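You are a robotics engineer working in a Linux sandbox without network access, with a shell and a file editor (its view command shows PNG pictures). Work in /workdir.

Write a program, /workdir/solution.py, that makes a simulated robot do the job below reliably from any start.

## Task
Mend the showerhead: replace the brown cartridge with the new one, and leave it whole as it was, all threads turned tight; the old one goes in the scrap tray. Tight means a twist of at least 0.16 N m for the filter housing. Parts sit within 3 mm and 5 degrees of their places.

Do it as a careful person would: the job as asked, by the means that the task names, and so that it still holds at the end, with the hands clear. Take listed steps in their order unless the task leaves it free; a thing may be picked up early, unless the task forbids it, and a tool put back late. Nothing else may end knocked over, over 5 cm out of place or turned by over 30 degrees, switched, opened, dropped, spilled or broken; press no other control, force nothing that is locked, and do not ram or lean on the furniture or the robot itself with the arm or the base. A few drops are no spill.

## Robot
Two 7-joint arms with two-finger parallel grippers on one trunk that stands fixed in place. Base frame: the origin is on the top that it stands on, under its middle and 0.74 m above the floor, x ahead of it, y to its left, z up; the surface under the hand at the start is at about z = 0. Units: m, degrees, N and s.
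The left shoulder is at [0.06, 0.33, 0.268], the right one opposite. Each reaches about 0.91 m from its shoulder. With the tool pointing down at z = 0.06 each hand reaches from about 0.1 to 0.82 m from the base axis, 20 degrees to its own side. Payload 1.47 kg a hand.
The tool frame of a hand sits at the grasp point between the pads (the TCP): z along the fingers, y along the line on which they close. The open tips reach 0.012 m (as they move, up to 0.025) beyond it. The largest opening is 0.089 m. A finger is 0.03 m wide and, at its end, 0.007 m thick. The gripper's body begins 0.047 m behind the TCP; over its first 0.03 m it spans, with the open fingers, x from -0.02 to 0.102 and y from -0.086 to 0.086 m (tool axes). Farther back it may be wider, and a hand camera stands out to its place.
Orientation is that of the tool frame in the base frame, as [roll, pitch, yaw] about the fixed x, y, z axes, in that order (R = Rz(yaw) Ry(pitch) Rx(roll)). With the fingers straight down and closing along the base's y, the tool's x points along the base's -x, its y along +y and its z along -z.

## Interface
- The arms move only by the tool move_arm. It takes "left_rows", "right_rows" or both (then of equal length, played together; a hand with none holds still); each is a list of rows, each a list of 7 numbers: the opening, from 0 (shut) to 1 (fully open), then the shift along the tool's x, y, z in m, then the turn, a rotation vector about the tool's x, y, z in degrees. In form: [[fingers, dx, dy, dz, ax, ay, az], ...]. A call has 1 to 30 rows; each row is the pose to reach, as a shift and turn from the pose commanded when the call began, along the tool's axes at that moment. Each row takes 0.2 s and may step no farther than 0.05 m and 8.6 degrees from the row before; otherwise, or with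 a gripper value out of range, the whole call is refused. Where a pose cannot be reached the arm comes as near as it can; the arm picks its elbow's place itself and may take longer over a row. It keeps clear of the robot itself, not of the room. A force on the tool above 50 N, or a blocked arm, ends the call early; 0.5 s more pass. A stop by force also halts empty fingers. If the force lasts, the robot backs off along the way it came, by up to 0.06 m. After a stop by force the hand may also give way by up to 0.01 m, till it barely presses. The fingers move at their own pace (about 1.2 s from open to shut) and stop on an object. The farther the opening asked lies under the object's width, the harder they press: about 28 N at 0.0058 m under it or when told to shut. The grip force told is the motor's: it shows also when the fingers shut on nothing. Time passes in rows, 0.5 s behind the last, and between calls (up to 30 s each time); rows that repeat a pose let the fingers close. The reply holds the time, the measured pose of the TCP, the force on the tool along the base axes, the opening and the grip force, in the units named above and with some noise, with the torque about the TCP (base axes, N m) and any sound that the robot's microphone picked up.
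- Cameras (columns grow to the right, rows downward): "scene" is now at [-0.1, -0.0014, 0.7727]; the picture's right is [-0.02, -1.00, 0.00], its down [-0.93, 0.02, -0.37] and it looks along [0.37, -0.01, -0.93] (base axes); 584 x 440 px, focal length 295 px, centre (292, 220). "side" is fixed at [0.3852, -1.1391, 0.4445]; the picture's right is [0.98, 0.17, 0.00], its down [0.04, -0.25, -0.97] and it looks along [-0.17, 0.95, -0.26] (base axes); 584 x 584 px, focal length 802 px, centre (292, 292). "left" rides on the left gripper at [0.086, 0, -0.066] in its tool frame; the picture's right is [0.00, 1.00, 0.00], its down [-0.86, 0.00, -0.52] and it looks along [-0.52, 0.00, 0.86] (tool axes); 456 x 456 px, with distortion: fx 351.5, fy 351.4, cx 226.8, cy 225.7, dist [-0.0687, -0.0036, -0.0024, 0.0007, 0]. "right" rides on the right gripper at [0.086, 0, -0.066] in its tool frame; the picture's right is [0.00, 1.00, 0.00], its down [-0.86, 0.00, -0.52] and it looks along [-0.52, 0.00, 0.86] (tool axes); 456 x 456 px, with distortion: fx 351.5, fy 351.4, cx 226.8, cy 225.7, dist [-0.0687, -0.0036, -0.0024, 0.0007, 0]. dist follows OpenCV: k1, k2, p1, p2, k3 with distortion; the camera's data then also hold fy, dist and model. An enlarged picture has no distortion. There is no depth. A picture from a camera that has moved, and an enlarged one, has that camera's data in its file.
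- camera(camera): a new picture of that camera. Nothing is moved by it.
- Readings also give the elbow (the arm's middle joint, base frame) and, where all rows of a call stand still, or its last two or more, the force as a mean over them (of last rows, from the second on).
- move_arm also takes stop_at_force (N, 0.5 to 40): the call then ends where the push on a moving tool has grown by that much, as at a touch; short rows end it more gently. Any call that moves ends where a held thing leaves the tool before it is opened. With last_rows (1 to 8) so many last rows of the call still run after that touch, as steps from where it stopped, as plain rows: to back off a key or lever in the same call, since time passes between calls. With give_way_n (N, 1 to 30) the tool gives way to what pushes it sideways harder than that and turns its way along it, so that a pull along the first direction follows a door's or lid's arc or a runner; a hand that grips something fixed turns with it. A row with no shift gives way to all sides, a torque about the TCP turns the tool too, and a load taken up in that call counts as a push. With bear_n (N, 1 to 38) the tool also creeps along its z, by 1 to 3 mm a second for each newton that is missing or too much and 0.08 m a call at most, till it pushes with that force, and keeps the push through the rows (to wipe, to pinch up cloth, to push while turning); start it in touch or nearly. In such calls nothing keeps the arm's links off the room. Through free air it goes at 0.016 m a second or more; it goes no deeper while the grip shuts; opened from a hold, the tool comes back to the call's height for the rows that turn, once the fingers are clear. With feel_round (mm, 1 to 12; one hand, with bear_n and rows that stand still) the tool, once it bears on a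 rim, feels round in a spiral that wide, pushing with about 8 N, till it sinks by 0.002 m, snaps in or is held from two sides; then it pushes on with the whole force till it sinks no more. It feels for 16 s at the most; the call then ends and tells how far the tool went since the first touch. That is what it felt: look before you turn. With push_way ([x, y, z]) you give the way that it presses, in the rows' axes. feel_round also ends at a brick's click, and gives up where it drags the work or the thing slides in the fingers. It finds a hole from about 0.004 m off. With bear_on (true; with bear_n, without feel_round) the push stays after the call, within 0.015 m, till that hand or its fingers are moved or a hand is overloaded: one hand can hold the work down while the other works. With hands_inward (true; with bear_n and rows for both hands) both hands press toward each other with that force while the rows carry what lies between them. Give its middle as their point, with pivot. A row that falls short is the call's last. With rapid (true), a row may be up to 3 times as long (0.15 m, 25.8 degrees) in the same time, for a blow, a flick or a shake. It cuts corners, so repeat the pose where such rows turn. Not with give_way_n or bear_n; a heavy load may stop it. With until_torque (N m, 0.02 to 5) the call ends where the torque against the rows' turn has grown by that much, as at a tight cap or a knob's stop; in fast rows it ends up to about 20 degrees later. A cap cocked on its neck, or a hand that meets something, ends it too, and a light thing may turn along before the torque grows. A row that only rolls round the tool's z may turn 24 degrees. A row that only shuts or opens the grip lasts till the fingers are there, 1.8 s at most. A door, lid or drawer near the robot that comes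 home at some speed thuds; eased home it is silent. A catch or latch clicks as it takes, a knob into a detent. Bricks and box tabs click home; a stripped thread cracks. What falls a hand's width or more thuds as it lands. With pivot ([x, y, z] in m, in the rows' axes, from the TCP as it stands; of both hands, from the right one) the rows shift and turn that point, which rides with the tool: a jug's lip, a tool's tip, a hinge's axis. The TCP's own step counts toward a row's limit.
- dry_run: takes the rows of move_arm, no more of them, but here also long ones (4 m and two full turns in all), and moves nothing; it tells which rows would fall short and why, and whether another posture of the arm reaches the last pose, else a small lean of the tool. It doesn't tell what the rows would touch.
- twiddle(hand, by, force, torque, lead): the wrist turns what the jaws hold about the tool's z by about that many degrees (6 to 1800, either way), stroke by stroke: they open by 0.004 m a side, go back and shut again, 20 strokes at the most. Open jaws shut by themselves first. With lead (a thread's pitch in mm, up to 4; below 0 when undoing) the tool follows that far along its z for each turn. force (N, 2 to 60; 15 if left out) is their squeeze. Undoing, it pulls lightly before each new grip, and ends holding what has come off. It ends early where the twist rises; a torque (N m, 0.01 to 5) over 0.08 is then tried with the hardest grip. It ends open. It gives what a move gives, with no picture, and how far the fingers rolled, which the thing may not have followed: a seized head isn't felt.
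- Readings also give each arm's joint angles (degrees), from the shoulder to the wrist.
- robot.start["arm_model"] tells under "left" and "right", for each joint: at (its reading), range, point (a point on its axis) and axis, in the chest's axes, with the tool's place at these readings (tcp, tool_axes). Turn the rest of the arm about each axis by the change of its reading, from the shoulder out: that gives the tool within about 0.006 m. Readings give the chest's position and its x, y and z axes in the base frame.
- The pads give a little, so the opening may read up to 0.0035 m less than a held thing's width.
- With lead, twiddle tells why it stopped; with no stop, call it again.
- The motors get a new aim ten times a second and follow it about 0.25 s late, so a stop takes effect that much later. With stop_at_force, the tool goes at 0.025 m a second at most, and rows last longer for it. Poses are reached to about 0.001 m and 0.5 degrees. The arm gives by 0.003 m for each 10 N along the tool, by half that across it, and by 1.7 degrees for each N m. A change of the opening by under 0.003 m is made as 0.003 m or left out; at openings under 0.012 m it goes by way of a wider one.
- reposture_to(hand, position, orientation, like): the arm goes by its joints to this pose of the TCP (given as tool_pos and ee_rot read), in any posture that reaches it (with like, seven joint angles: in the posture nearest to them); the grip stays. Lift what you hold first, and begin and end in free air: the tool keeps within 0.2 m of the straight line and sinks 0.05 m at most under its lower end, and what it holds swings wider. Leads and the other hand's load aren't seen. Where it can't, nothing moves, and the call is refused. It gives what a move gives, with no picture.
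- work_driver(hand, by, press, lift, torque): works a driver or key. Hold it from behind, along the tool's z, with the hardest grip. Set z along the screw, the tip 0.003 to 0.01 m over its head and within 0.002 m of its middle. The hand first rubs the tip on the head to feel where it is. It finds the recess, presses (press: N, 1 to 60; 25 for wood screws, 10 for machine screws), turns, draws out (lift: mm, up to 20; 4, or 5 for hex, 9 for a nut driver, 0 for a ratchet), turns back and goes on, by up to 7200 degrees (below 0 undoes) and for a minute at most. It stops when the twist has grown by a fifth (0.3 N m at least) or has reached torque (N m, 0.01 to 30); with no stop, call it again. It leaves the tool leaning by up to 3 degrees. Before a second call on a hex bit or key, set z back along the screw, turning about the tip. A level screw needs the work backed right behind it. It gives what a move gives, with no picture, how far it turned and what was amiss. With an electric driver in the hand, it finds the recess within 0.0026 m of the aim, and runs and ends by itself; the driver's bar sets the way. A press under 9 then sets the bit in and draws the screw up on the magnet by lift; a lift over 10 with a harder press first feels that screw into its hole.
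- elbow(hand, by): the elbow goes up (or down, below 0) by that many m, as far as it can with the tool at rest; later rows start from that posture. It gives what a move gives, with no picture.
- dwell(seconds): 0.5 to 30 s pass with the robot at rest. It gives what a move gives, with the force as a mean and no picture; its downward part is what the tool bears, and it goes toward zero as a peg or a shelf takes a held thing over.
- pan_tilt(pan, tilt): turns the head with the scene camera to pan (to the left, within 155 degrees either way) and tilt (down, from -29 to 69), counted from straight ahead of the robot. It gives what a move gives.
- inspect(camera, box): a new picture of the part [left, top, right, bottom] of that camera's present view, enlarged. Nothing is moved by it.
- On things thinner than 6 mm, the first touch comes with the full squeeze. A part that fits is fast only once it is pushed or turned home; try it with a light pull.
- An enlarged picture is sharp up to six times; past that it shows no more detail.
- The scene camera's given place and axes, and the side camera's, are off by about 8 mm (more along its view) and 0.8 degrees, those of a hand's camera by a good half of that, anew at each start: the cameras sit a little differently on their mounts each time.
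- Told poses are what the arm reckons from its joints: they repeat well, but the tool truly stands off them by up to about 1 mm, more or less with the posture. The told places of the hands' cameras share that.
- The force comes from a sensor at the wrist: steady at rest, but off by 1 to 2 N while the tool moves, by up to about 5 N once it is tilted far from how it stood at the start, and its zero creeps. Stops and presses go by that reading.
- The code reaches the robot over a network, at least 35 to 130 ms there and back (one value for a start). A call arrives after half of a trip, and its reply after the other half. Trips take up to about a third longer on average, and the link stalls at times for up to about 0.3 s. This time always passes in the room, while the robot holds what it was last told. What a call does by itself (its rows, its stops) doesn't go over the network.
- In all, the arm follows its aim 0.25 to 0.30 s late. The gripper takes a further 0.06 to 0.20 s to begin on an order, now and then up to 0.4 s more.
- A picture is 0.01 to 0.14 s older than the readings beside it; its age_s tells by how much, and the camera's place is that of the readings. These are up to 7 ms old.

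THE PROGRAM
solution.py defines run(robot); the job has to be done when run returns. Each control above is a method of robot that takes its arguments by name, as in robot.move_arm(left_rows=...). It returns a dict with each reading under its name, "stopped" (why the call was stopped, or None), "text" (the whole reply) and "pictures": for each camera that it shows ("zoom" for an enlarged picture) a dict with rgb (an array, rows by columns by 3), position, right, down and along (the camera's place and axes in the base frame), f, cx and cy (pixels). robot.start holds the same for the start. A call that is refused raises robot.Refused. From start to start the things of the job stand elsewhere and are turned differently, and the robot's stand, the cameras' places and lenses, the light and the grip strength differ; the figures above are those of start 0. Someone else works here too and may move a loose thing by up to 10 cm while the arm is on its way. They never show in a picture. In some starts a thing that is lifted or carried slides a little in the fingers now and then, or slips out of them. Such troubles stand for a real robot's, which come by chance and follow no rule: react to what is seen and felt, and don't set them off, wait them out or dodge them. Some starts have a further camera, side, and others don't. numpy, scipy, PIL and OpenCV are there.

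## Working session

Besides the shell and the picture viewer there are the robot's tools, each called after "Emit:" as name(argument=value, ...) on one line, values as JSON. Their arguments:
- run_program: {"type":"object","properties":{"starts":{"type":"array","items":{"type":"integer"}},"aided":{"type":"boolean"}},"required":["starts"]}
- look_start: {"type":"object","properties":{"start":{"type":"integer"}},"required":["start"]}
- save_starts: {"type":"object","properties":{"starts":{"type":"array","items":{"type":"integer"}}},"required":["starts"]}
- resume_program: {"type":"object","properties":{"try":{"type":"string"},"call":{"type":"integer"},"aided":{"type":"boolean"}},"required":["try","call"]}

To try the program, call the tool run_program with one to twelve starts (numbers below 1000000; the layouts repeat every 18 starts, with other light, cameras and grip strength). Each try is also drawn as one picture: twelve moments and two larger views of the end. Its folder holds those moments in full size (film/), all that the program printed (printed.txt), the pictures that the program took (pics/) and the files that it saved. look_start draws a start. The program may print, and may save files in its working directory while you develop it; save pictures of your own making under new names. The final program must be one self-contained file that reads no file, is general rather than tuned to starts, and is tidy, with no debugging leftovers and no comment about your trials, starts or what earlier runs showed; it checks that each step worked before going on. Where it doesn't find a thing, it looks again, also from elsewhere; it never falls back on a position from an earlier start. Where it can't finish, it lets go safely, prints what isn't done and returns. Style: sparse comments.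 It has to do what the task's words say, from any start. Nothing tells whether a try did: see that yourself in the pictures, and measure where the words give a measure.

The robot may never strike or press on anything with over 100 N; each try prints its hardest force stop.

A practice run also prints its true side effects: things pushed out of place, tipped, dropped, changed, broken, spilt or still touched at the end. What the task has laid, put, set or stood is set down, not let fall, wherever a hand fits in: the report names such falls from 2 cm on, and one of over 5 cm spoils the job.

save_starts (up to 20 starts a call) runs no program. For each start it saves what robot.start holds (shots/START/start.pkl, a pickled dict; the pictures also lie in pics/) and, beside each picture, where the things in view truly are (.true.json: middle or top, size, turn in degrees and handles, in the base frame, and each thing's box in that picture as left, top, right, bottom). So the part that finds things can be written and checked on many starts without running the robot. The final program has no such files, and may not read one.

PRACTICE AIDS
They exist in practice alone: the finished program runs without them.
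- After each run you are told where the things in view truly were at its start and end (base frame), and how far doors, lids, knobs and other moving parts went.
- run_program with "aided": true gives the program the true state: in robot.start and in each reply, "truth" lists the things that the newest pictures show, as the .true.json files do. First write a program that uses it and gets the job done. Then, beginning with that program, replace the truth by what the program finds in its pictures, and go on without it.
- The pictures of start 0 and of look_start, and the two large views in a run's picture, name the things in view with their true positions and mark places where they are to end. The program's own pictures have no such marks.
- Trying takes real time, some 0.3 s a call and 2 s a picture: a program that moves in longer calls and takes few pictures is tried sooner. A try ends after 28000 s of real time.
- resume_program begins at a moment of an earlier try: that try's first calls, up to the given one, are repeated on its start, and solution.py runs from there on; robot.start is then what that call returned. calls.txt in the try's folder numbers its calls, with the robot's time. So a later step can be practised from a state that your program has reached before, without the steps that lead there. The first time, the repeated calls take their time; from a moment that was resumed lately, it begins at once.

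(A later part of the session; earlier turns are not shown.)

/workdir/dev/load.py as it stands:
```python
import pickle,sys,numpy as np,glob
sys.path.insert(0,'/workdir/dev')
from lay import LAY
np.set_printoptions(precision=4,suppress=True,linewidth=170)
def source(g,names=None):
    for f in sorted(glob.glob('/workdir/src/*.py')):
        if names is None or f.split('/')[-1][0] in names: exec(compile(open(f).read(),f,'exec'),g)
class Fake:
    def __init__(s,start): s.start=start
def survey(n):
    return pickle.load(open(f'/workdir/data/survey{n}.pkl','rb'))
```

```bash
cd /workdir; cat tmp/simout.txt | tail -40; ls tmp/sim_*.txt; pgrep -af sim.py; wc -l src/*.py
```

```text
tmp/sim_0.txt
tmp/sim_1.txt
6459 xargs -P2 -I{} sh -c timeout 400 python sim.py {} > ../tmp/sim_{}.txt 2>&1
6461 sh -c timeout 400 python sim.py 0 > ../tmp/sim_0.txt 2>&1
6463 sh -c timeout 400 python sim.py 1 > ../tmp/sim_1.txt 2>&1
6465 timeout 400 python sim.py 0
6466 timeout 400 python sim.py 1
  362 src/a_kin.py
  160 src/b_view.py
  141 src/c_parts.py
  424 src/d_plan.py
  300 src/e_bench.py
  249 src/f_job.py
 1636 total
```

```bash
cd /workdir; cat src/a_kin.py src/b_view.py
```

```text
"""Replace the showerhead's brown cartridge with the new one and put the old one in the scrap tray."""
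import copy
import itertools
import math
from contextlib import suppress
from dataclasses import dataclass

import cv2
import numpy as np
from scipy import ndimage
from scipy.optimize import least_squares
from scipy.spatial.transform import Rotation


class Trouble(Exception):
    """A step did not go as planned."""


class Refusal(Trouble):
    """The robot would not make a move."""


class Stuck(Trouble):
    """A part did not come off."""


# ---------------------------------------------------------------- geometry
# A pose is [x, y, z, yaw, tilt]: the TCP, the heading of the hand camera's side and the wrist's lean that way.

def spin(axis, deg):
    a = np.radians(np.asarray(deg, float))
    i, j = (axis + 1) % 3, (axis + 2) % 3
    R = np.zeros(a.shape + (3, 3))
    R[..., axis, axis] = 1
    R[..., i, i] = R[..., j, j] = np.cos(a)
    R[..., j, i] = np.sin(a)
    R[..., i, j] = -R[..., j, i]
    return R


def apply(R, v):
    return (R @ np.asarray(v, float)[..., None])[..., 0]


def flip(R):
    return np.swapaxes(R, -1, -2)


def length(v):
    return np.sqrt((np.asarray(v) ** 2).sum(-1))


def unit(v):
    return v / np.maximum(length(v), 1e-9)[..., None]


def wrap(deg):
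    return (deg + 180) % 360 - 180


def heading(deg):
    return np.stack([np.cos(np.radians(deg)), np.sin(np.radians(deg))], -1)


def at_height(xy, z):
    xy = np.asarray(xy, float)
    shape = np.broadcast_shapes(xy.shape[:-1], np.shape(z))
    return np.concatenate([np.broadcast_to(xy, shape + (2,)), np.broadcast_to(z, shape)[..., None]], -1)


def patch(centre, reach, step):
    steps = np.arange(-round(reach / step), round(reach / step) + 1) * step
    return np.stack(np.meshgrid(steps, steps, indexing="ij"), -1) + centre


def pose_at(place, z, yaw, tilt=0.0, back=0.0):
    """The pose over a place, drawn back toward the camera's side."""
    x, y = np.moveaxis(place + back * heading(yaw), -1, 0)
    return np.stack(np.broadcast_arrays(x, y, z, yaw, tilt), -1)


def attitude(pose):
    return spin(2, pose[..., 3]) @ np.diag([1.0, -1, -1]) @ spin(1, -pose[..., 4])


def between(a, b, step, turn):
    """Evenly spaced poses after a, up to b."""
    d = np.asarray(b, float) - a
    count = max(1, math.ceil(max(length(d[..., :3]).max() / step, length(d[..., 3:]).max() / turn)))
    return [a + d * (i + 1) / count for i in range(count)]


def beads(*capsules):
    """Balls [x, y, z, radius] that fill capsules (end, end, radius)."""
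    balls = []
    for a, b, r in capsules:
        count = 1 + math.ceil(math.dist(a, b) / max(r, 0.025))
        balls += [[*p, r] for p in np.linspace(a, b, count)]
    return np.array(balls)


def sized(centres, radii):
    return np.concatenate([centres, np.broadcast_to(radii, centres.shape[:-1] + (1,))], -1)


def gap_to(balls, others):
    """The gap from each ball to the nearest of the others."""
    p, o = balls[..., :3].reshape(-1, 3).astype(np.float32), others[:, :3].astype(np.float32)
    squares = (p * p).sum(1)[:, None] + (o * o).sum(1) - 2 * p @ o.T
    gaps = (np.sqrt(np.maximum(squares, 0)) - others[:, 3].astype(np.float32)).min(1)
    return gaps.reshape(balls.shape[:-1]) - balls[..., 3]


# ---------------------------------------------------------------- the robot's build

OPENING, PALM, TIPS = 0.089, 0.047, 0.0245
GIVE = np.array([0.00015, 0.00015, 0.0003])
UPPER, FORE, WRIST = np.array([0.0525, 0, 0.293]), np.array([-0.0775, 0, 0.3425]), np.array([-0.076, 0, 0.2468])
TOOL = np.diag([-1.0, -1, 1])
CAMERA, CAMERA_AXES = np.array([0.086, 0, -0.066]), np.array([[0, 1, 0], [-0.86, 0, -0.52], [-0.52, 0, 0.86]])
LINKS = {
    1: beads(((0, .075, 0), (0, .075, .11), .05), ((0, .035, .12), (0, 0, .12), .048), ((0, 0, .17), (0, 0, .17), .048)),
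    2: beads(((0, 0, .22), (.026, 0, .256), .048), ((.0525, 0, .293), (.0525, -.08, .293), .047)),
    3: beads(((-.026, -.08, .032), (-.052, -.08, .065), .045), ((-.0775, -.08, .097), (-.0775, 0, .107), .045)),
    4: beads(((0, 0, -.19), (0, 0, -.105), .044), ((0, .013, -.07), (0, .04, 0), .04)),
    5: beads(((0, 0, 0), (-.038, 0, 0), .042), ((-.076, 0, -.015), (-.076, 0, .085), .04)),
}
HAND = beads(*[((0, s * .018, -.13), (0, s * .018, -.08), .034) for s in (1, -1)],
             *[((0, s * .067, -.06), (0, s * .052, -.041), .014) for s in (1, -1)],
             ((.091, 0, -.084), (.091, 0, -.084), .021), ((-.043, 0, -.09), (-.043, 0, -.112), .022),
             *[((0, s * .04, -.016), (0, s * .038, .008), .014) for s in (1, -1)])
FINGER_BALLS = 4
PEDESTALS = [((.06, y, .03), (.06, y, .28), .05) for y in (.33, -.33)]
MAST = [((0, 0, 0), (0, 0, .04), .048), ((-.07, 0, .1), (.045, 0, .1), .03), ((0, 0, .1), (-.16, 0, .72), .03)]
TRUNK = beads(*PEDESTALS, *MAST)
FEET = [((.06, .33), .065), ((.06, -.33), .065), ((0, 0), .06), ((.045, 0), .04)]
TRUNK_BERTH = beads(*[(a, b, r + .022) for a, b, r in PEDESTALS], *MAST, ((-.15, 0, .77), (-.12, 0, .77), .13))


class Chain:
    """Kinematics of one arm, for arrays of postures."""

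    def __init__(self, side, limits):
        self.side, self.limits = side, np.array(limits)
        self.sign = -1 if side == "left" else 1
        self.shoulder = np.array([0.06, -0.33 * self.sign, 0.268])
        self.shells = {k: b * [1, self.sign, 1, 1] for k, b in LINKS.items()} | {6: HAND * [-1, -1, 1, 1]}
        self.link = np.concatenate([[k] * len(b) for k, b in self.shells.items()])

    def frames(self, q):
        R, o, turns, origins = np.eye(3), self.shoulder + np.zeros(q.shape[:-1] + (3,)), [], []
        for i in range(7):
            o = o + R @ {3: UPPER, 4: FORE, 6: WRIST}.get(i, np.zeros(3))
            R = R @ (spin(1, q[..., i]) if i % 2 else spin(2, self.sign * q[..., i]))
            turns.append(R)
            origins.append(o)
        return turns, origins

    def tool(self, q):
        turns, origins = self.frames(q)
        return origins[6], turns[6] @ TOOL

    def balls(self, q):
        turns, origins = self.frames(q)
        centres = np.concatenate([origins[k][..., None, :] + b[:, :3] @ flip(turns[k]) for k, b in self.shells.items()], -2)
        return sized(centres, np.concatenate([b[:, 3:] for b in self.shells.values()]))

    def slack(self, q):
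        return np.minimum(q - self.limits[:, 0], self.limits[:, 1] - q).min(-1)

    def swivel(self, q):
        """How far the elbow has swung from its highest place round the line from shoulder to wrist."""
        elbow, wrist = (point - self.shoulder for point in self.frames(q)[1][3:5])
        cosine = (unit(np.cross(wrist, elbow)) * unit(np.cross(wrist, [0, 0, 1]))).sum(-1)
        return np.degrees(np.arccos(np.clip(cosine, -1, 1)))

    def postures(self, poses, step=6):
        """The postures that reach the poses, each with the number of its pose."""
        q7 = np.arange(-156, 157, step, dtype=float)
        R6 = (attitude(poses) @ TOOL)[:, None] @ spin(2, -self.sign * q7)
        d = poses[:, None, :3] - R6 @ WRIST - self.shoulder
        lu, lf = length(UPPER), length(FORE)
        with np.errstate(invalid="ignore", divide="ignore"):
            q4 = np.arccos(((d * d).sum(-1) - lu ** 2 - lf ** 2) / (2 * lu * lf))
            q4 += math.atan2(UPPER[0], UPPER[2]) - math.atan2(FORE[0], FORE[2])
            bend = spin(1, np.degrees(q4))
            e1 = unit(UPPER + bend @ FORE)
            e2 = np.broadcast_to([0.0, 1, 0], e1.shape)
            e3, E1 = np.cross(e1, e2), unit(d)
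            k = (E1 * R6[..., 1]).sum(-1)
            n = unit(R6[..., 1] - k[..., None] * E1)
            swivel = np.arccos(-(bend[..., 2] * e1).sum(-1) * k / ((bend[..., 2] * e3).sum(-1) * np.sqrt(1 - k * k)))
        found = []
        for way in (1, -1):
            E3 = np.cos(swivel)[..., None] * n + way * np.sin(swivel)[..., None] * np.cross(E1, n)
            S = np.stack([E1, np.cross(E3, E1), E3], -1) @ np.stack([e1, e2, e3], -2)
            M = flip(S @ bend) @ R6
            for lean in (1, -1):
                found.append(np.degrees(np.stack([
                    self.sign * np.arctan2(lean * S[..., 1, 2], lean * S[..., 0, 2]),
                    lean * np.arccos(np.clip(S[..., 2, 2], -1, 1)),
                    self.sign * np.arctan2(lean * S[..., 2, 1], -lean * S[..., 2, 0]), q4,
                    self.sign * np.arctan2(-M[..., 0, 1], M[..., 1, 1]), np.arctan2(-M[..., 2, 0], M[..., 2, 2]),
                    np.radians(q7) + 0 * q4], -1)))
        q = np.concatenate(found, 1)
        usable = self.slack(q) > 10
        return q[usable], np.nonzero(usable)[0]

    def follow(self, q, pose):
        """The posture that a short straight move to the pose ends in."""
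        p, R = pose[..., :3], attitude(pose)
        for _ in range(2):
            turns, origins = self.frames(q)
            axes = np.stack([turns[i][..., 1] if i % 2 else self.sign * turns[i][..., 2] for i in range(7)], -2)
            J = flip(np.concatenate([np.cross(axes, origins[6][..., None, :] - np.stack(origins, -2)), axes], -1))
            error = np.concatenate([p - origins[6], 0.5 * np.cross(flip(turns[6] @ TOOL), flip(R)).sum(-2)], -1)
            q = q + np.degrees(apply(flip(J), np.linalg.solve(J @ flip(J) + 1e-5 * np.eye(6), error[..., None])[..., 0]))
        return q


class Arm(Chain):
    """One arm of the robot, with the pose that it was last told."""

    def __init__(self, robot, readings, side):
        super().__init__(side, robot.start["arm_model"][side]["range"])
        self.robot, self.readings = robot, readings
        self.opening, self.pose, self.held = OPENING, np.zeros(5), None
        self.tare()

    def read(self, name):
        return np.array(self.readings[f"{self.side}_{name}"])

    @property
    def q(self):
        return self.read("joint angles")

    @property
    def place(self):
        return self.read("tool_pos")

    @property
    def turn(self):
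        return Rotation.from_euler("xyz", self.read("ee_rot"), degrees=True).as_matrix()

    @property
    def force(self):
        return self.read("force") - self.zero

    @property
    def twist(self):
        return self.read("ft_torque")[2] - self.rest

    @property
    def holds(self):
        return self.read("grip_force") > 5 and abs(self.read("finger_gap") - self.held.part.width) < 0.004

    @property
    def body(self):
        return np.concatenate([self.balls(self.q), self.load(self.q)])

    def load(self, q):
        """The balls of what the hand holds, in the postures."""
        if not self.held:
            return np.zeros(q.shape[:-1] + (0, 4))
        pose = np.array([0, 0, 0, 0, self.held.tilt])
        balls, (place, turn) = self.held.balls(pose), self.tool(q)
        return sized(place[..., None, :] + balls[:, :3] @ attitude(pose) @ flip(turn), balls[:, 3:])

    def call(self, control, **arguments):
        try:
            reply = getattr(self.robot, control)(**arguments)
        except self.robot.Refused as refusal:
            raise Refusal(f"{control} was refused: {refusal}") from None
        self.readings.update(reply)
        return reply

    def tare(self):
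        """Take the present force and pose as those of a hand in free air."""
        self.zero, self.rest = self.read("force"), self.read("ft_torque")[2]
        self.sync()

    def sync(self):
        self.aim = self.turn
        yaw = math.degrees(math.atan2(self.aim[0, 1], -self.aim[1, 1]))
        tilt = math.degrees(math.atan2(-self.aim[2, 0], -self.aim[2, 2]))
        place = self.place - self.force * GIVE
        self.pose = np.array([*place, self.pose[3] + wrap(yaw - self.pose[3]), tilt])

    def go(self, goal, step=0.025, turn=8.0, **guard):
        """Move in a straight line. Tells whether the hand got there without a stop."""
        poses = between(self.pose, goal, step, turn)
        batch = int(160 / max(turn, 8))
        askew = self.aim @ attitude(self.pose).T
        if np.trace(askew) > 2.997:
            askew = np.eye(3)
        for i in range(0, len(poses), batch):
            rows = [[self.opening / OPENING, *(self.aim.T @ (p[:3] - self.pose[:3])).tolist(),
                     *Rotation.from_matrix(self.aim.T @ askew @ attitude(p)).as_rotvec(degrees=True).tolist()]
                    for p in poses[i:i + batch]]
            reply = self.call("move_arm", **{f"{self.side}_rows": rows}, **guard)
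            self.pose = poses[i:i + batch][-1]
            self.aim = askew @ attitude(self.pose)
            stopped = reply["stopped"] or "short" in reply["text"]
            if stopped:
                self.sync()
            self.check_load()
            if stopped:
                return False
        return True

    def check_load(self):
        if self.held and not self.holds:
            raise Trouble(f"the {self.held.part.name} slipped out of the fingers")

    def shift(self, x=0.0, y=0.0, z=0.0, yaw=0.0, **options):
        return self.go(self.pose + [x, y, z, yaw, 0], **options)

    def level(self, z, **options):
        return self.shift(z=z - self.pose[2], **options)

    def reach(self, goal, **options):
        """Move through free air and take out what error is left."""
        goal = goal + [0, 0, 0, 360 * round((self.pose[3] - goal[3]) / 360), 0]
        for _ in range(3):
            if not self.go(goal, **options):
                raise Trouble(f"the {self.side} hand was stopped on its way")
            self.tare()
            if length(self.place - goal[:3]) < 0.0005:
                return

    def bear(self, force, lowest):
        """Press down with a force, giving way sideways. Tells whether it was met above the lowest height."""
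        for _ in range(20):
            missing = force - self.force[2]
            if abs(missing) < 0.8 + 0.08 * force:
                return True
            if missing > 0 and self.place[2] < lowest:
                break
            sink = np.clip(0.9 * GIVE[2] * missing, -0.003, 0.003)
            self.shift(*0.6 * GIVE[:2] * self.force[:2], -max(sink, 0.002) if self.force[2] < 1 else -sink)
        return False

    def land(self, z, force, depth=0.006):
        """Come down gently on something near the height z; gives the height at which it bears the force, or -1."""
        if self.level(min(z + 0.014, self.pose[2]), step=0.005, stop_at_force=5):
            self.level(z - depth + 0.002, step=0.0015, stop_at_force=3)
        return self.place[2] if self.bear(force, z - depth) else -1.0

    def grip(self, opening):
        """Drive the fingers to an opening; gives the gap that they come to."""
        self.opening = opening
        self.call("move_arm", **{f"{self.side}_rows": [[opening / OPENING, 0, 0, 0, 0, 0, 0]] * 2})
        return float(self.read("finger_gap"))

    def repose(self, q):
        place, turn = self.tool(q)
        angles = Rotation.from_matrix(turn).as_euler("xyz", degrees=True)
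        reply = self.call("reposture_to", hand=self.side, position=place.tolist(), orientation=angles.tolist(), like=q.tolist())
        self.tare()
        self.check_load()
        if reply["stopped"]:
            raise Trouble(f"the {self.side} arm was stopped: {reply['stopped']}")


# ---------------------------------------------------------------- seeing

class View:
    """A picture with its camera's place, and what of it the robot hides."""

    def __init__(self, name, picture):
        self.name = name
        self.lens = np.array([[picture["f"], 0, picture["cx"]], [0, picture.get("fy", picture["f"]), picture["cy"]], [0, 0, 1]])
        self.place = np.array(picture["position"], float)
        self.axes = np.array([picture["right"], picture["down"], picture["along"]], float)
        self.rgb = np.asarray(picture["rgb"], np.float32)
        if picture.get("dist") is not None:
            self.rgb = cv2.undistort(self.rgb, self.lens, np.array(picture["dist"], float))
        logs = np.log(cv2.GaussianBlur(self.rgb, (0, 0), 1.2) + 6)
        red, green, blue = np.moveaxis(logs, -1, 0)
        self.tone = np.dstack([blue - red, 2 * green - red - blue, logs.mean(-1)])
        self.hidden = np.zeros(red.shape, np.float32)
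        self.tint = self.table = None

    def project(self, points):
        p = (points - self.place) @ (self.lens @ self.axes).T
        depth = p[..., 2]
        return np.where(depth[..., None] > 0.02, p[..., :2] / np.maximum(depth, 0.02)[..., None], -1e4), depth

    def sample(self, image, points, outside=0.0):
        pixels = self.project(points)[0].reshape(-1, 2).astype(np.float32)
        padded = np.resize(pixels, (len(pixels) // 1000 + 1, 1000, 2))
        values = cv2.remap(image, padded, None, cv2.INTER_LINEAR, borderValue=(outside,) * 4)
        return values.reshape(-1, *image.shape[2:])[:len(pixels)].reshape(points.shape[:-1] + image.shape[2:])

    def hide(self, balls):
        for (u, v), depth, radius in zip(*self.project(balls[:, :3]), balls[:, 3]):
            if depth > 0.07:
                cv2.circle(self.hidden, (int(u), int(v)), int(self.lens[0, 0] * radius / depth), 1, -1)

    def shows(self, points):
        return self.sample(self.hidden, points, 1.0) < 0.5

    def tones(self, cells):
        points = at_height(cells, 0)
        return self.sample(self.tone, points)[self.shows(points)]

    def mark_table(self, tone):
        """Mark the pixels that have the table's tone; tint is each pixel's difference from it."""
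        self.tint = self.tone - np.float32(tone)
        glare = np.clip((cv2.GaussianBlur(self.rgb[..., 0], (0, 0), 1.2) - 220) / 20, 0, 1)
        self.tint[..., 0] -= glare * np.maximum(self.tint[..., 0] + 0.28, 0)
        alike = (length(self.tint[..., :2]) < 0.11) & (self.tint[..., 2] > -0.8) & (self.tint[..., 2] < 0.55)
        self.table = cv2.morphologyEx(np.float32(alike), cv2.MORPH_OPEN, np.ones((3, 3)))


FINGER_EDGES = np.concatenate([np.linspace(a, b, count) * [1, side, 1] for side in (1, -1) for a, b, count in (
    ((.01, .0445, .0114), (-.01, .0445, .0114), 8), ((-.0148, .0445, .0074), (-.0148, .0445, -.007), 10),
    ((.0151, .047, .0107), (.0151, .05, .0107), 4), ((.0151, .0516, .0087), (.0151, .0516, .003), 5))])


class Mount:
    """How a hand's camera truly sits, found from the outline of the open fingers in its pictures."""

    def __init__(self, arm):
        self.arm, self.masks, self.error = arm, [], np.zeros(6)

    @staticmethod
    def seated(view, error):
        view = copy.copy(view)
        view.place = view.place + 0.0045 * error[:3] @ view.axes
        view.axes = Rotation.from_rotvec(0.45 * error[3:], degrees=True).as_matrix() @ view.axes
        return view

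    def correct(self, view):
        light = view.rgb.max(-1)
        blobs = ndimage.label(light < 0.6 * np.median(light))[0]
        corners = np.concatenate([blobs[-30:, 5:20], blobs[-30:, -20:-5]])
        fingers = np.isin(blobs, corners[corners > 0])
        view.hidden = cv2.dilate(np.float32(fingers), np.ones((7, 7)))
        if self.arm.read("finger_gap") > OPENING - 0.0007 and len(self.masks) < 8:
            self.masks.append(fingers)
            inside = np.mean(self.masks, 0) > 0.7
            away = ndimage.distance_transform_edt(~inside) - ndimage.distance_transform_edt(inside)
            away = ndimage.gaussian_filter(away - 0.5 * np.sign(away), 1)
            edges = self.arm.place + FINGER_EDGES @ self.arm.turn.T

            def misfit(error, noise):
                pixels = self.seated(view, error).project(edges)[0]
                return np.concatenate([ndimage.map_coordinates(away, pixels.T[::-1], order=1, mode="nearest") / noise, error])

            self.error = np.zeros(6)
            for noise in (5, 0.7):
                self.error = least_squares(misfit, self.error, args=(noise,), loss="cauchy", f_scale=2.5).x
        return self.seated(view, self.error)


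CELL, TALLEST = 0.01, 0.28
GRID = patch([0, 0], 1.1, CELL)
LEVELS = np.arange(0, 0.42, CELL)


def lookup(field, places):
    return ndimage.map_coordinates(field, np.moveaxis((places - GRID[0, 0]) / CELL, -1, 0), order=1, mode="nearest")


class Room:
    """The table, the walls round it and how high the unknown things on it may be."""

    def __init__(self, views):
        self.bound = np.full(GRID.shape[:2], TALLEST)
        self.top = length(GRID) < 1.1
        for view in views:
            self.carve(view)
        labels, _ = ndimage.label(ndimage.binary_opening(self.bound == 0, iterations=2))
        sizes = np.bincount(labels.ravel())
        centre, size, angle = cv2.minAreaRect(np.float32(GRID[(labels > 0) & (sizes[labels] > 0.05 * sizes[1:].max())]))
        if size[0] < size[1]:
            size, angle = size[::-1], angle + 90
        self.normals = heading(angle + np.array([90, 270, 0, 180]))
        self.edges = self.normals @ centre + np.repeat(size[::-1], 2) / 2 + CELL
        beyond = GRID @ self.normals.T - self.edges
        self.top = (beyond < 0).all(-1)
        # The floor, unlike the wall, is strongly tinted; it lies beyond the open one of the long edges.
        tints = []
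        for edge in (0, 1):
            strip = at_height(GRID[(abs(beyond[..., edge] - 0.1) < 0.05) & (beyond[..., 2:] < -0.2).all(-1)], 0)
            seen = np.concatenate([length(v.sample(v.tint, strip)[v.shows(strip), :2]) for v in views])
            tints.append(np.median(seen) if len(seen) else 0)
        self.front = int(np.argmax(tints))
        self.walls = self.edges + [0, 0, 0.04, 0.04]
        self.walls[self.front] += 0.4
        self.apron = (beyond[..., self.front] > -0.03) & (beyond[..., 2:] < 0).all(-1)
        self.clear([(place, radius + 0.01) for place, radius in FEET])

    def carve(self, view):
        """Whatever lies before a pixel of bare table is air."""
        berth = 11 if view.name == "scene" else 7
        bare = cv2.erode(view.table * (1 - view.hidden), np.ones((berth, berth)), borderValue=0)
        cells = self.top & (self.bound > 0)
        points = at_height(GRID[cells][:, None], LEVELS[LEVELS < TALLEST])
        air = view.sample(bare, points) > 0.9
        self.bound[cells] = np.minimum(self.bound[cells], np.where(air, points[..., 2], TALLEST).min(1))

    def clear(self, circles=()):
        """Leave known things (place, radius) out of the map, and work out the distances to the rest."""
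        for place, radius in circles:
            self.bound[length(GRID - place) < radius + 0.02] = 0
        height = np.where(self.apron, 0, np.where(self.top, self.bound, TALLEST))
        height[~ndimage.binary_opening(height > 0, np.ones((2, 2)))] = 0
        self.height = ndimage.grey_closing(height, 3)
        self.distance = ndimage.distance_transform_edt(LEVELS >= self.height[..., None] - 1e-6, CELL) - CELL / 2
        self.space = ndimage.distance_transform_edt(self.top & (self.height == 0), CELL)

    def gaps(self, balls):
        """The gap from each ball to the unknown things, the walls and the shelf over the table."""
        x, y, z, radius = np.moveaxis(balls, -1, 0)
        index = [(x - GRID[0, 0, 0]) / CELL, (y - GRID[0, 0, 1]) / CELL, z / CELL]
        things = ndimage.map_coordinates(self.distance, index, order=1, mode="nearest") + np.maximum(z - LEVELS[-1], 0)
        walls = self.walls - balls[..., :2] @ self.normals.T
        back = walls[..., 1 - self.front]
        shelf = np.hypot(np.maximum(back - 0.15, 0), np.maximum(np.where(back < 0.08, 0.57, 0.63) - z, 0))
        return np.minimum(np.minimum(things, shelf), walls.min(-1)) - radius
```

```bash
cd /workdir; cat src/c_parts.py
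```

```text
# ---------------------------------------------------------------- the parts

PALE, GREEN, BROWN, RED = [(-2, 0, 1)], [(0, 1.5, 0)], [(-0.6, 0.8, 0)], [(-0.3, -0.8, 0)]


@dataclass(eq=False)
class Part:
    """An upright round part."""

    name: str
    tiers: list             # its steps as (radius, top)
    paint: list             # weights on a pixel's tint that make it stand out from the table
    outline: tuple = ()     # the radius that shows, and its height on the near and on the far side
    hold: float = 0.0       # the TCP's height over its foot
    width: float = 0.0
    squeeze: float = 0.0    # the opening to ask for
    seat: float = 0.0       # its foot's height in the showerhead
    proud: float = 0.0      # how much higher it stands when just put on
    leeway: float = 0.003   # landing higher than that, it is on a rim
    push: float = 3.0

    def __post_init__(self):
        self.radius, self.height = self.tiers[0][0], self.tiers[-1][1]
        self.stand(None)

    def stand(self, where):
        """Note that the part is on another part, at a place on the table, or nowhere that is known."""
        self.base, self.spot = (where, None) if isinstance(where, Part) else (None, where)
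        self.foot = self.foot_on(where)

    def foot_on(self, where):
        return self.seat if isinstance(where, Head) else where.seat if isinstance(where, Tray) else 0.0

    @property
    def place(self):
        return self.base.place if self.base else self.spot

    def balls(self, place, foot):
        heights = np.arange(0.012, self.height + 0.005, 0.02)
        radii = np.array([[next((r for r, top in self.tiers if top > z), self.tiers[-1][0])] for z in heights])
        return sized(at_height(place[..., None, :], np.asarray(foot)[..., None] + heights), radii)

    def painted(self, view):
        return (view.tint @ np.float32(self.paint).T).max(-1)

    def contrast(self, view, places, width, count):
        """For each place: the step in paint across the outline at points round it, the paint outside, what shows."""
        out = heading(np.arange(count) * 360 / count)
        away = unit(places - view.place[:2]) @ out.T
        z = self.foot + np.where(away < 0, *self.outline[1:])
        inner, outer = (at_height(places[..., None, :] + out * (self.outline[0] + d), z) for d in (-width, width))
        paint = self.painted(view)
        within, without = view.sample(paint, inner), view.sample(paint, outer)
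        return within - without, without, view.shows(inner) & view.shows(outer), away

    def match(self, view, places):
        """How well the part would fit at each place, from 0 to 1, and the share of it that would show."""
        step, without, shown, _ = self.contrast(view, places, 0.005, 24)
        fits = np.clip(step * 3, 0, 1) * np.clip(1.6 - 3 * without, 0, 1) * shown
        return fits.sum(-1) / np.maximum(shown.sum(-1), 10), shown.mean(-1)

    def measure(self, view, place):
        """The exact place near a rough one."""
        pixel = length(at_height(place, self.foot + self.outline[2]) - view.place) / view.lens[0, 0]
        for reach, step, width in ((0.007, 0.001, 2.5 * pixel), (0.0018, 0.0002, pixel)):
            places = patch(place, reach, step)
            edge, _, shown, _ = self.contrast(view, places, width, 72)
            score = (np.sqrt(np.clip(edge, 0, 0.6)) * shown.all((0, 1))).sum(-1)
            place = places[np.unravel_index(score.argmax(), score.shape)]
        return place


class Cartridge(Part):
    """A filter cartridge. It is light and all of a piece, so it may be carried any way up."""


class Head(Part):
    """The spray head, told by the rim of its disc; what stands on it hides the far side."""

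    def contrast(self, view, places, width, count):
        step, without, shown, away = super().contrast(view, places, width, count)
        return step, without, shown & (away < 0.7), away


class Vitamin(Part):
    """The vitamin cartridge with the strainer on it, told from the other cartridges by the strainer's green hub."""

    def hub(self, view, places):
        return np.clip(8 * view.sample(view.tint[..., 1], at_height(places, self.foot + self.height)), 0, 1)

    def match(self, view, places):
        fit, shown = super().match(view, places)
        return fit * self.hub(view, places), shown


class Tray(Part):
    SIZE = np.array([0.075, 0.055])

    def redness(self, view, places):
        points = at_height(places, 0.018)
        return np.clip(view.sample(self.painted(view), points) * 3 - 1.2, 0, 1), view.shows(points)

    def match(self, view, places):
        spread = patch([0, 0], 0.075, 0.015)
        red, shown = self.redness(view, places[..., None, :] + spread[length(spread) < 0.08])
        return 1.15 * (red * shown).sum(-1) / np.maximum(shown.sum(-1), 45), shown.mean(-1)

    def measure(self, view, place):
        """The middle of the rectangle that takes in the most red and the least else."""
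        places, spread = patch(place, 0.15, 0.003), patch([0, 0], 0.096, 0.003)
        red, shown = self.redness(view, places)
        fit = np.max([cv2.filter2D((2 * red - 1) * shown, -1, np.float32((abs(spread @ turn[:2, :2]) < self.SIZE).all(-1)))
                      for turn in spin(2, np.arange(0, 180, 5))], 0)
        fit[length(places - place) > 0.06] = 0
        return places[fit >= 0.995 * fit.max()].mean(0)


class Grasp:
    """How a part sits in a hand: the TCP's height over its foot, the hand's tilt and how far it is drawn back."""

    def __init__(self, part, hold, tilt=0.0, back=0.0, slant=0.0):
        self.part, self.hold, self.tilt, self.back, self.slant = part, hold, tilt, back, slant

    def pose(self, place, foot, yaw):
        return pose_at(place, foot + self.hold, yaw, self.tilt, self.back)

    def raised(self, pose, z):
        """The pose at the height z on the line by which the hand comes and goes."""
        return pose_at(pose[..., :2], z, pose[..., 3], self.tilt, self.slant * (z - pose[..., 2:3]))

    def place(self, pose):
        return pose[..., :2] - self.back * heading(pose[..., 3])

    def balls(self, pose):
        return self.part.balls(self.place(pose), pose[..., 2] - self.hold)


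def place_of(where):
    return where.place if isinstance(where, Part) else where
```

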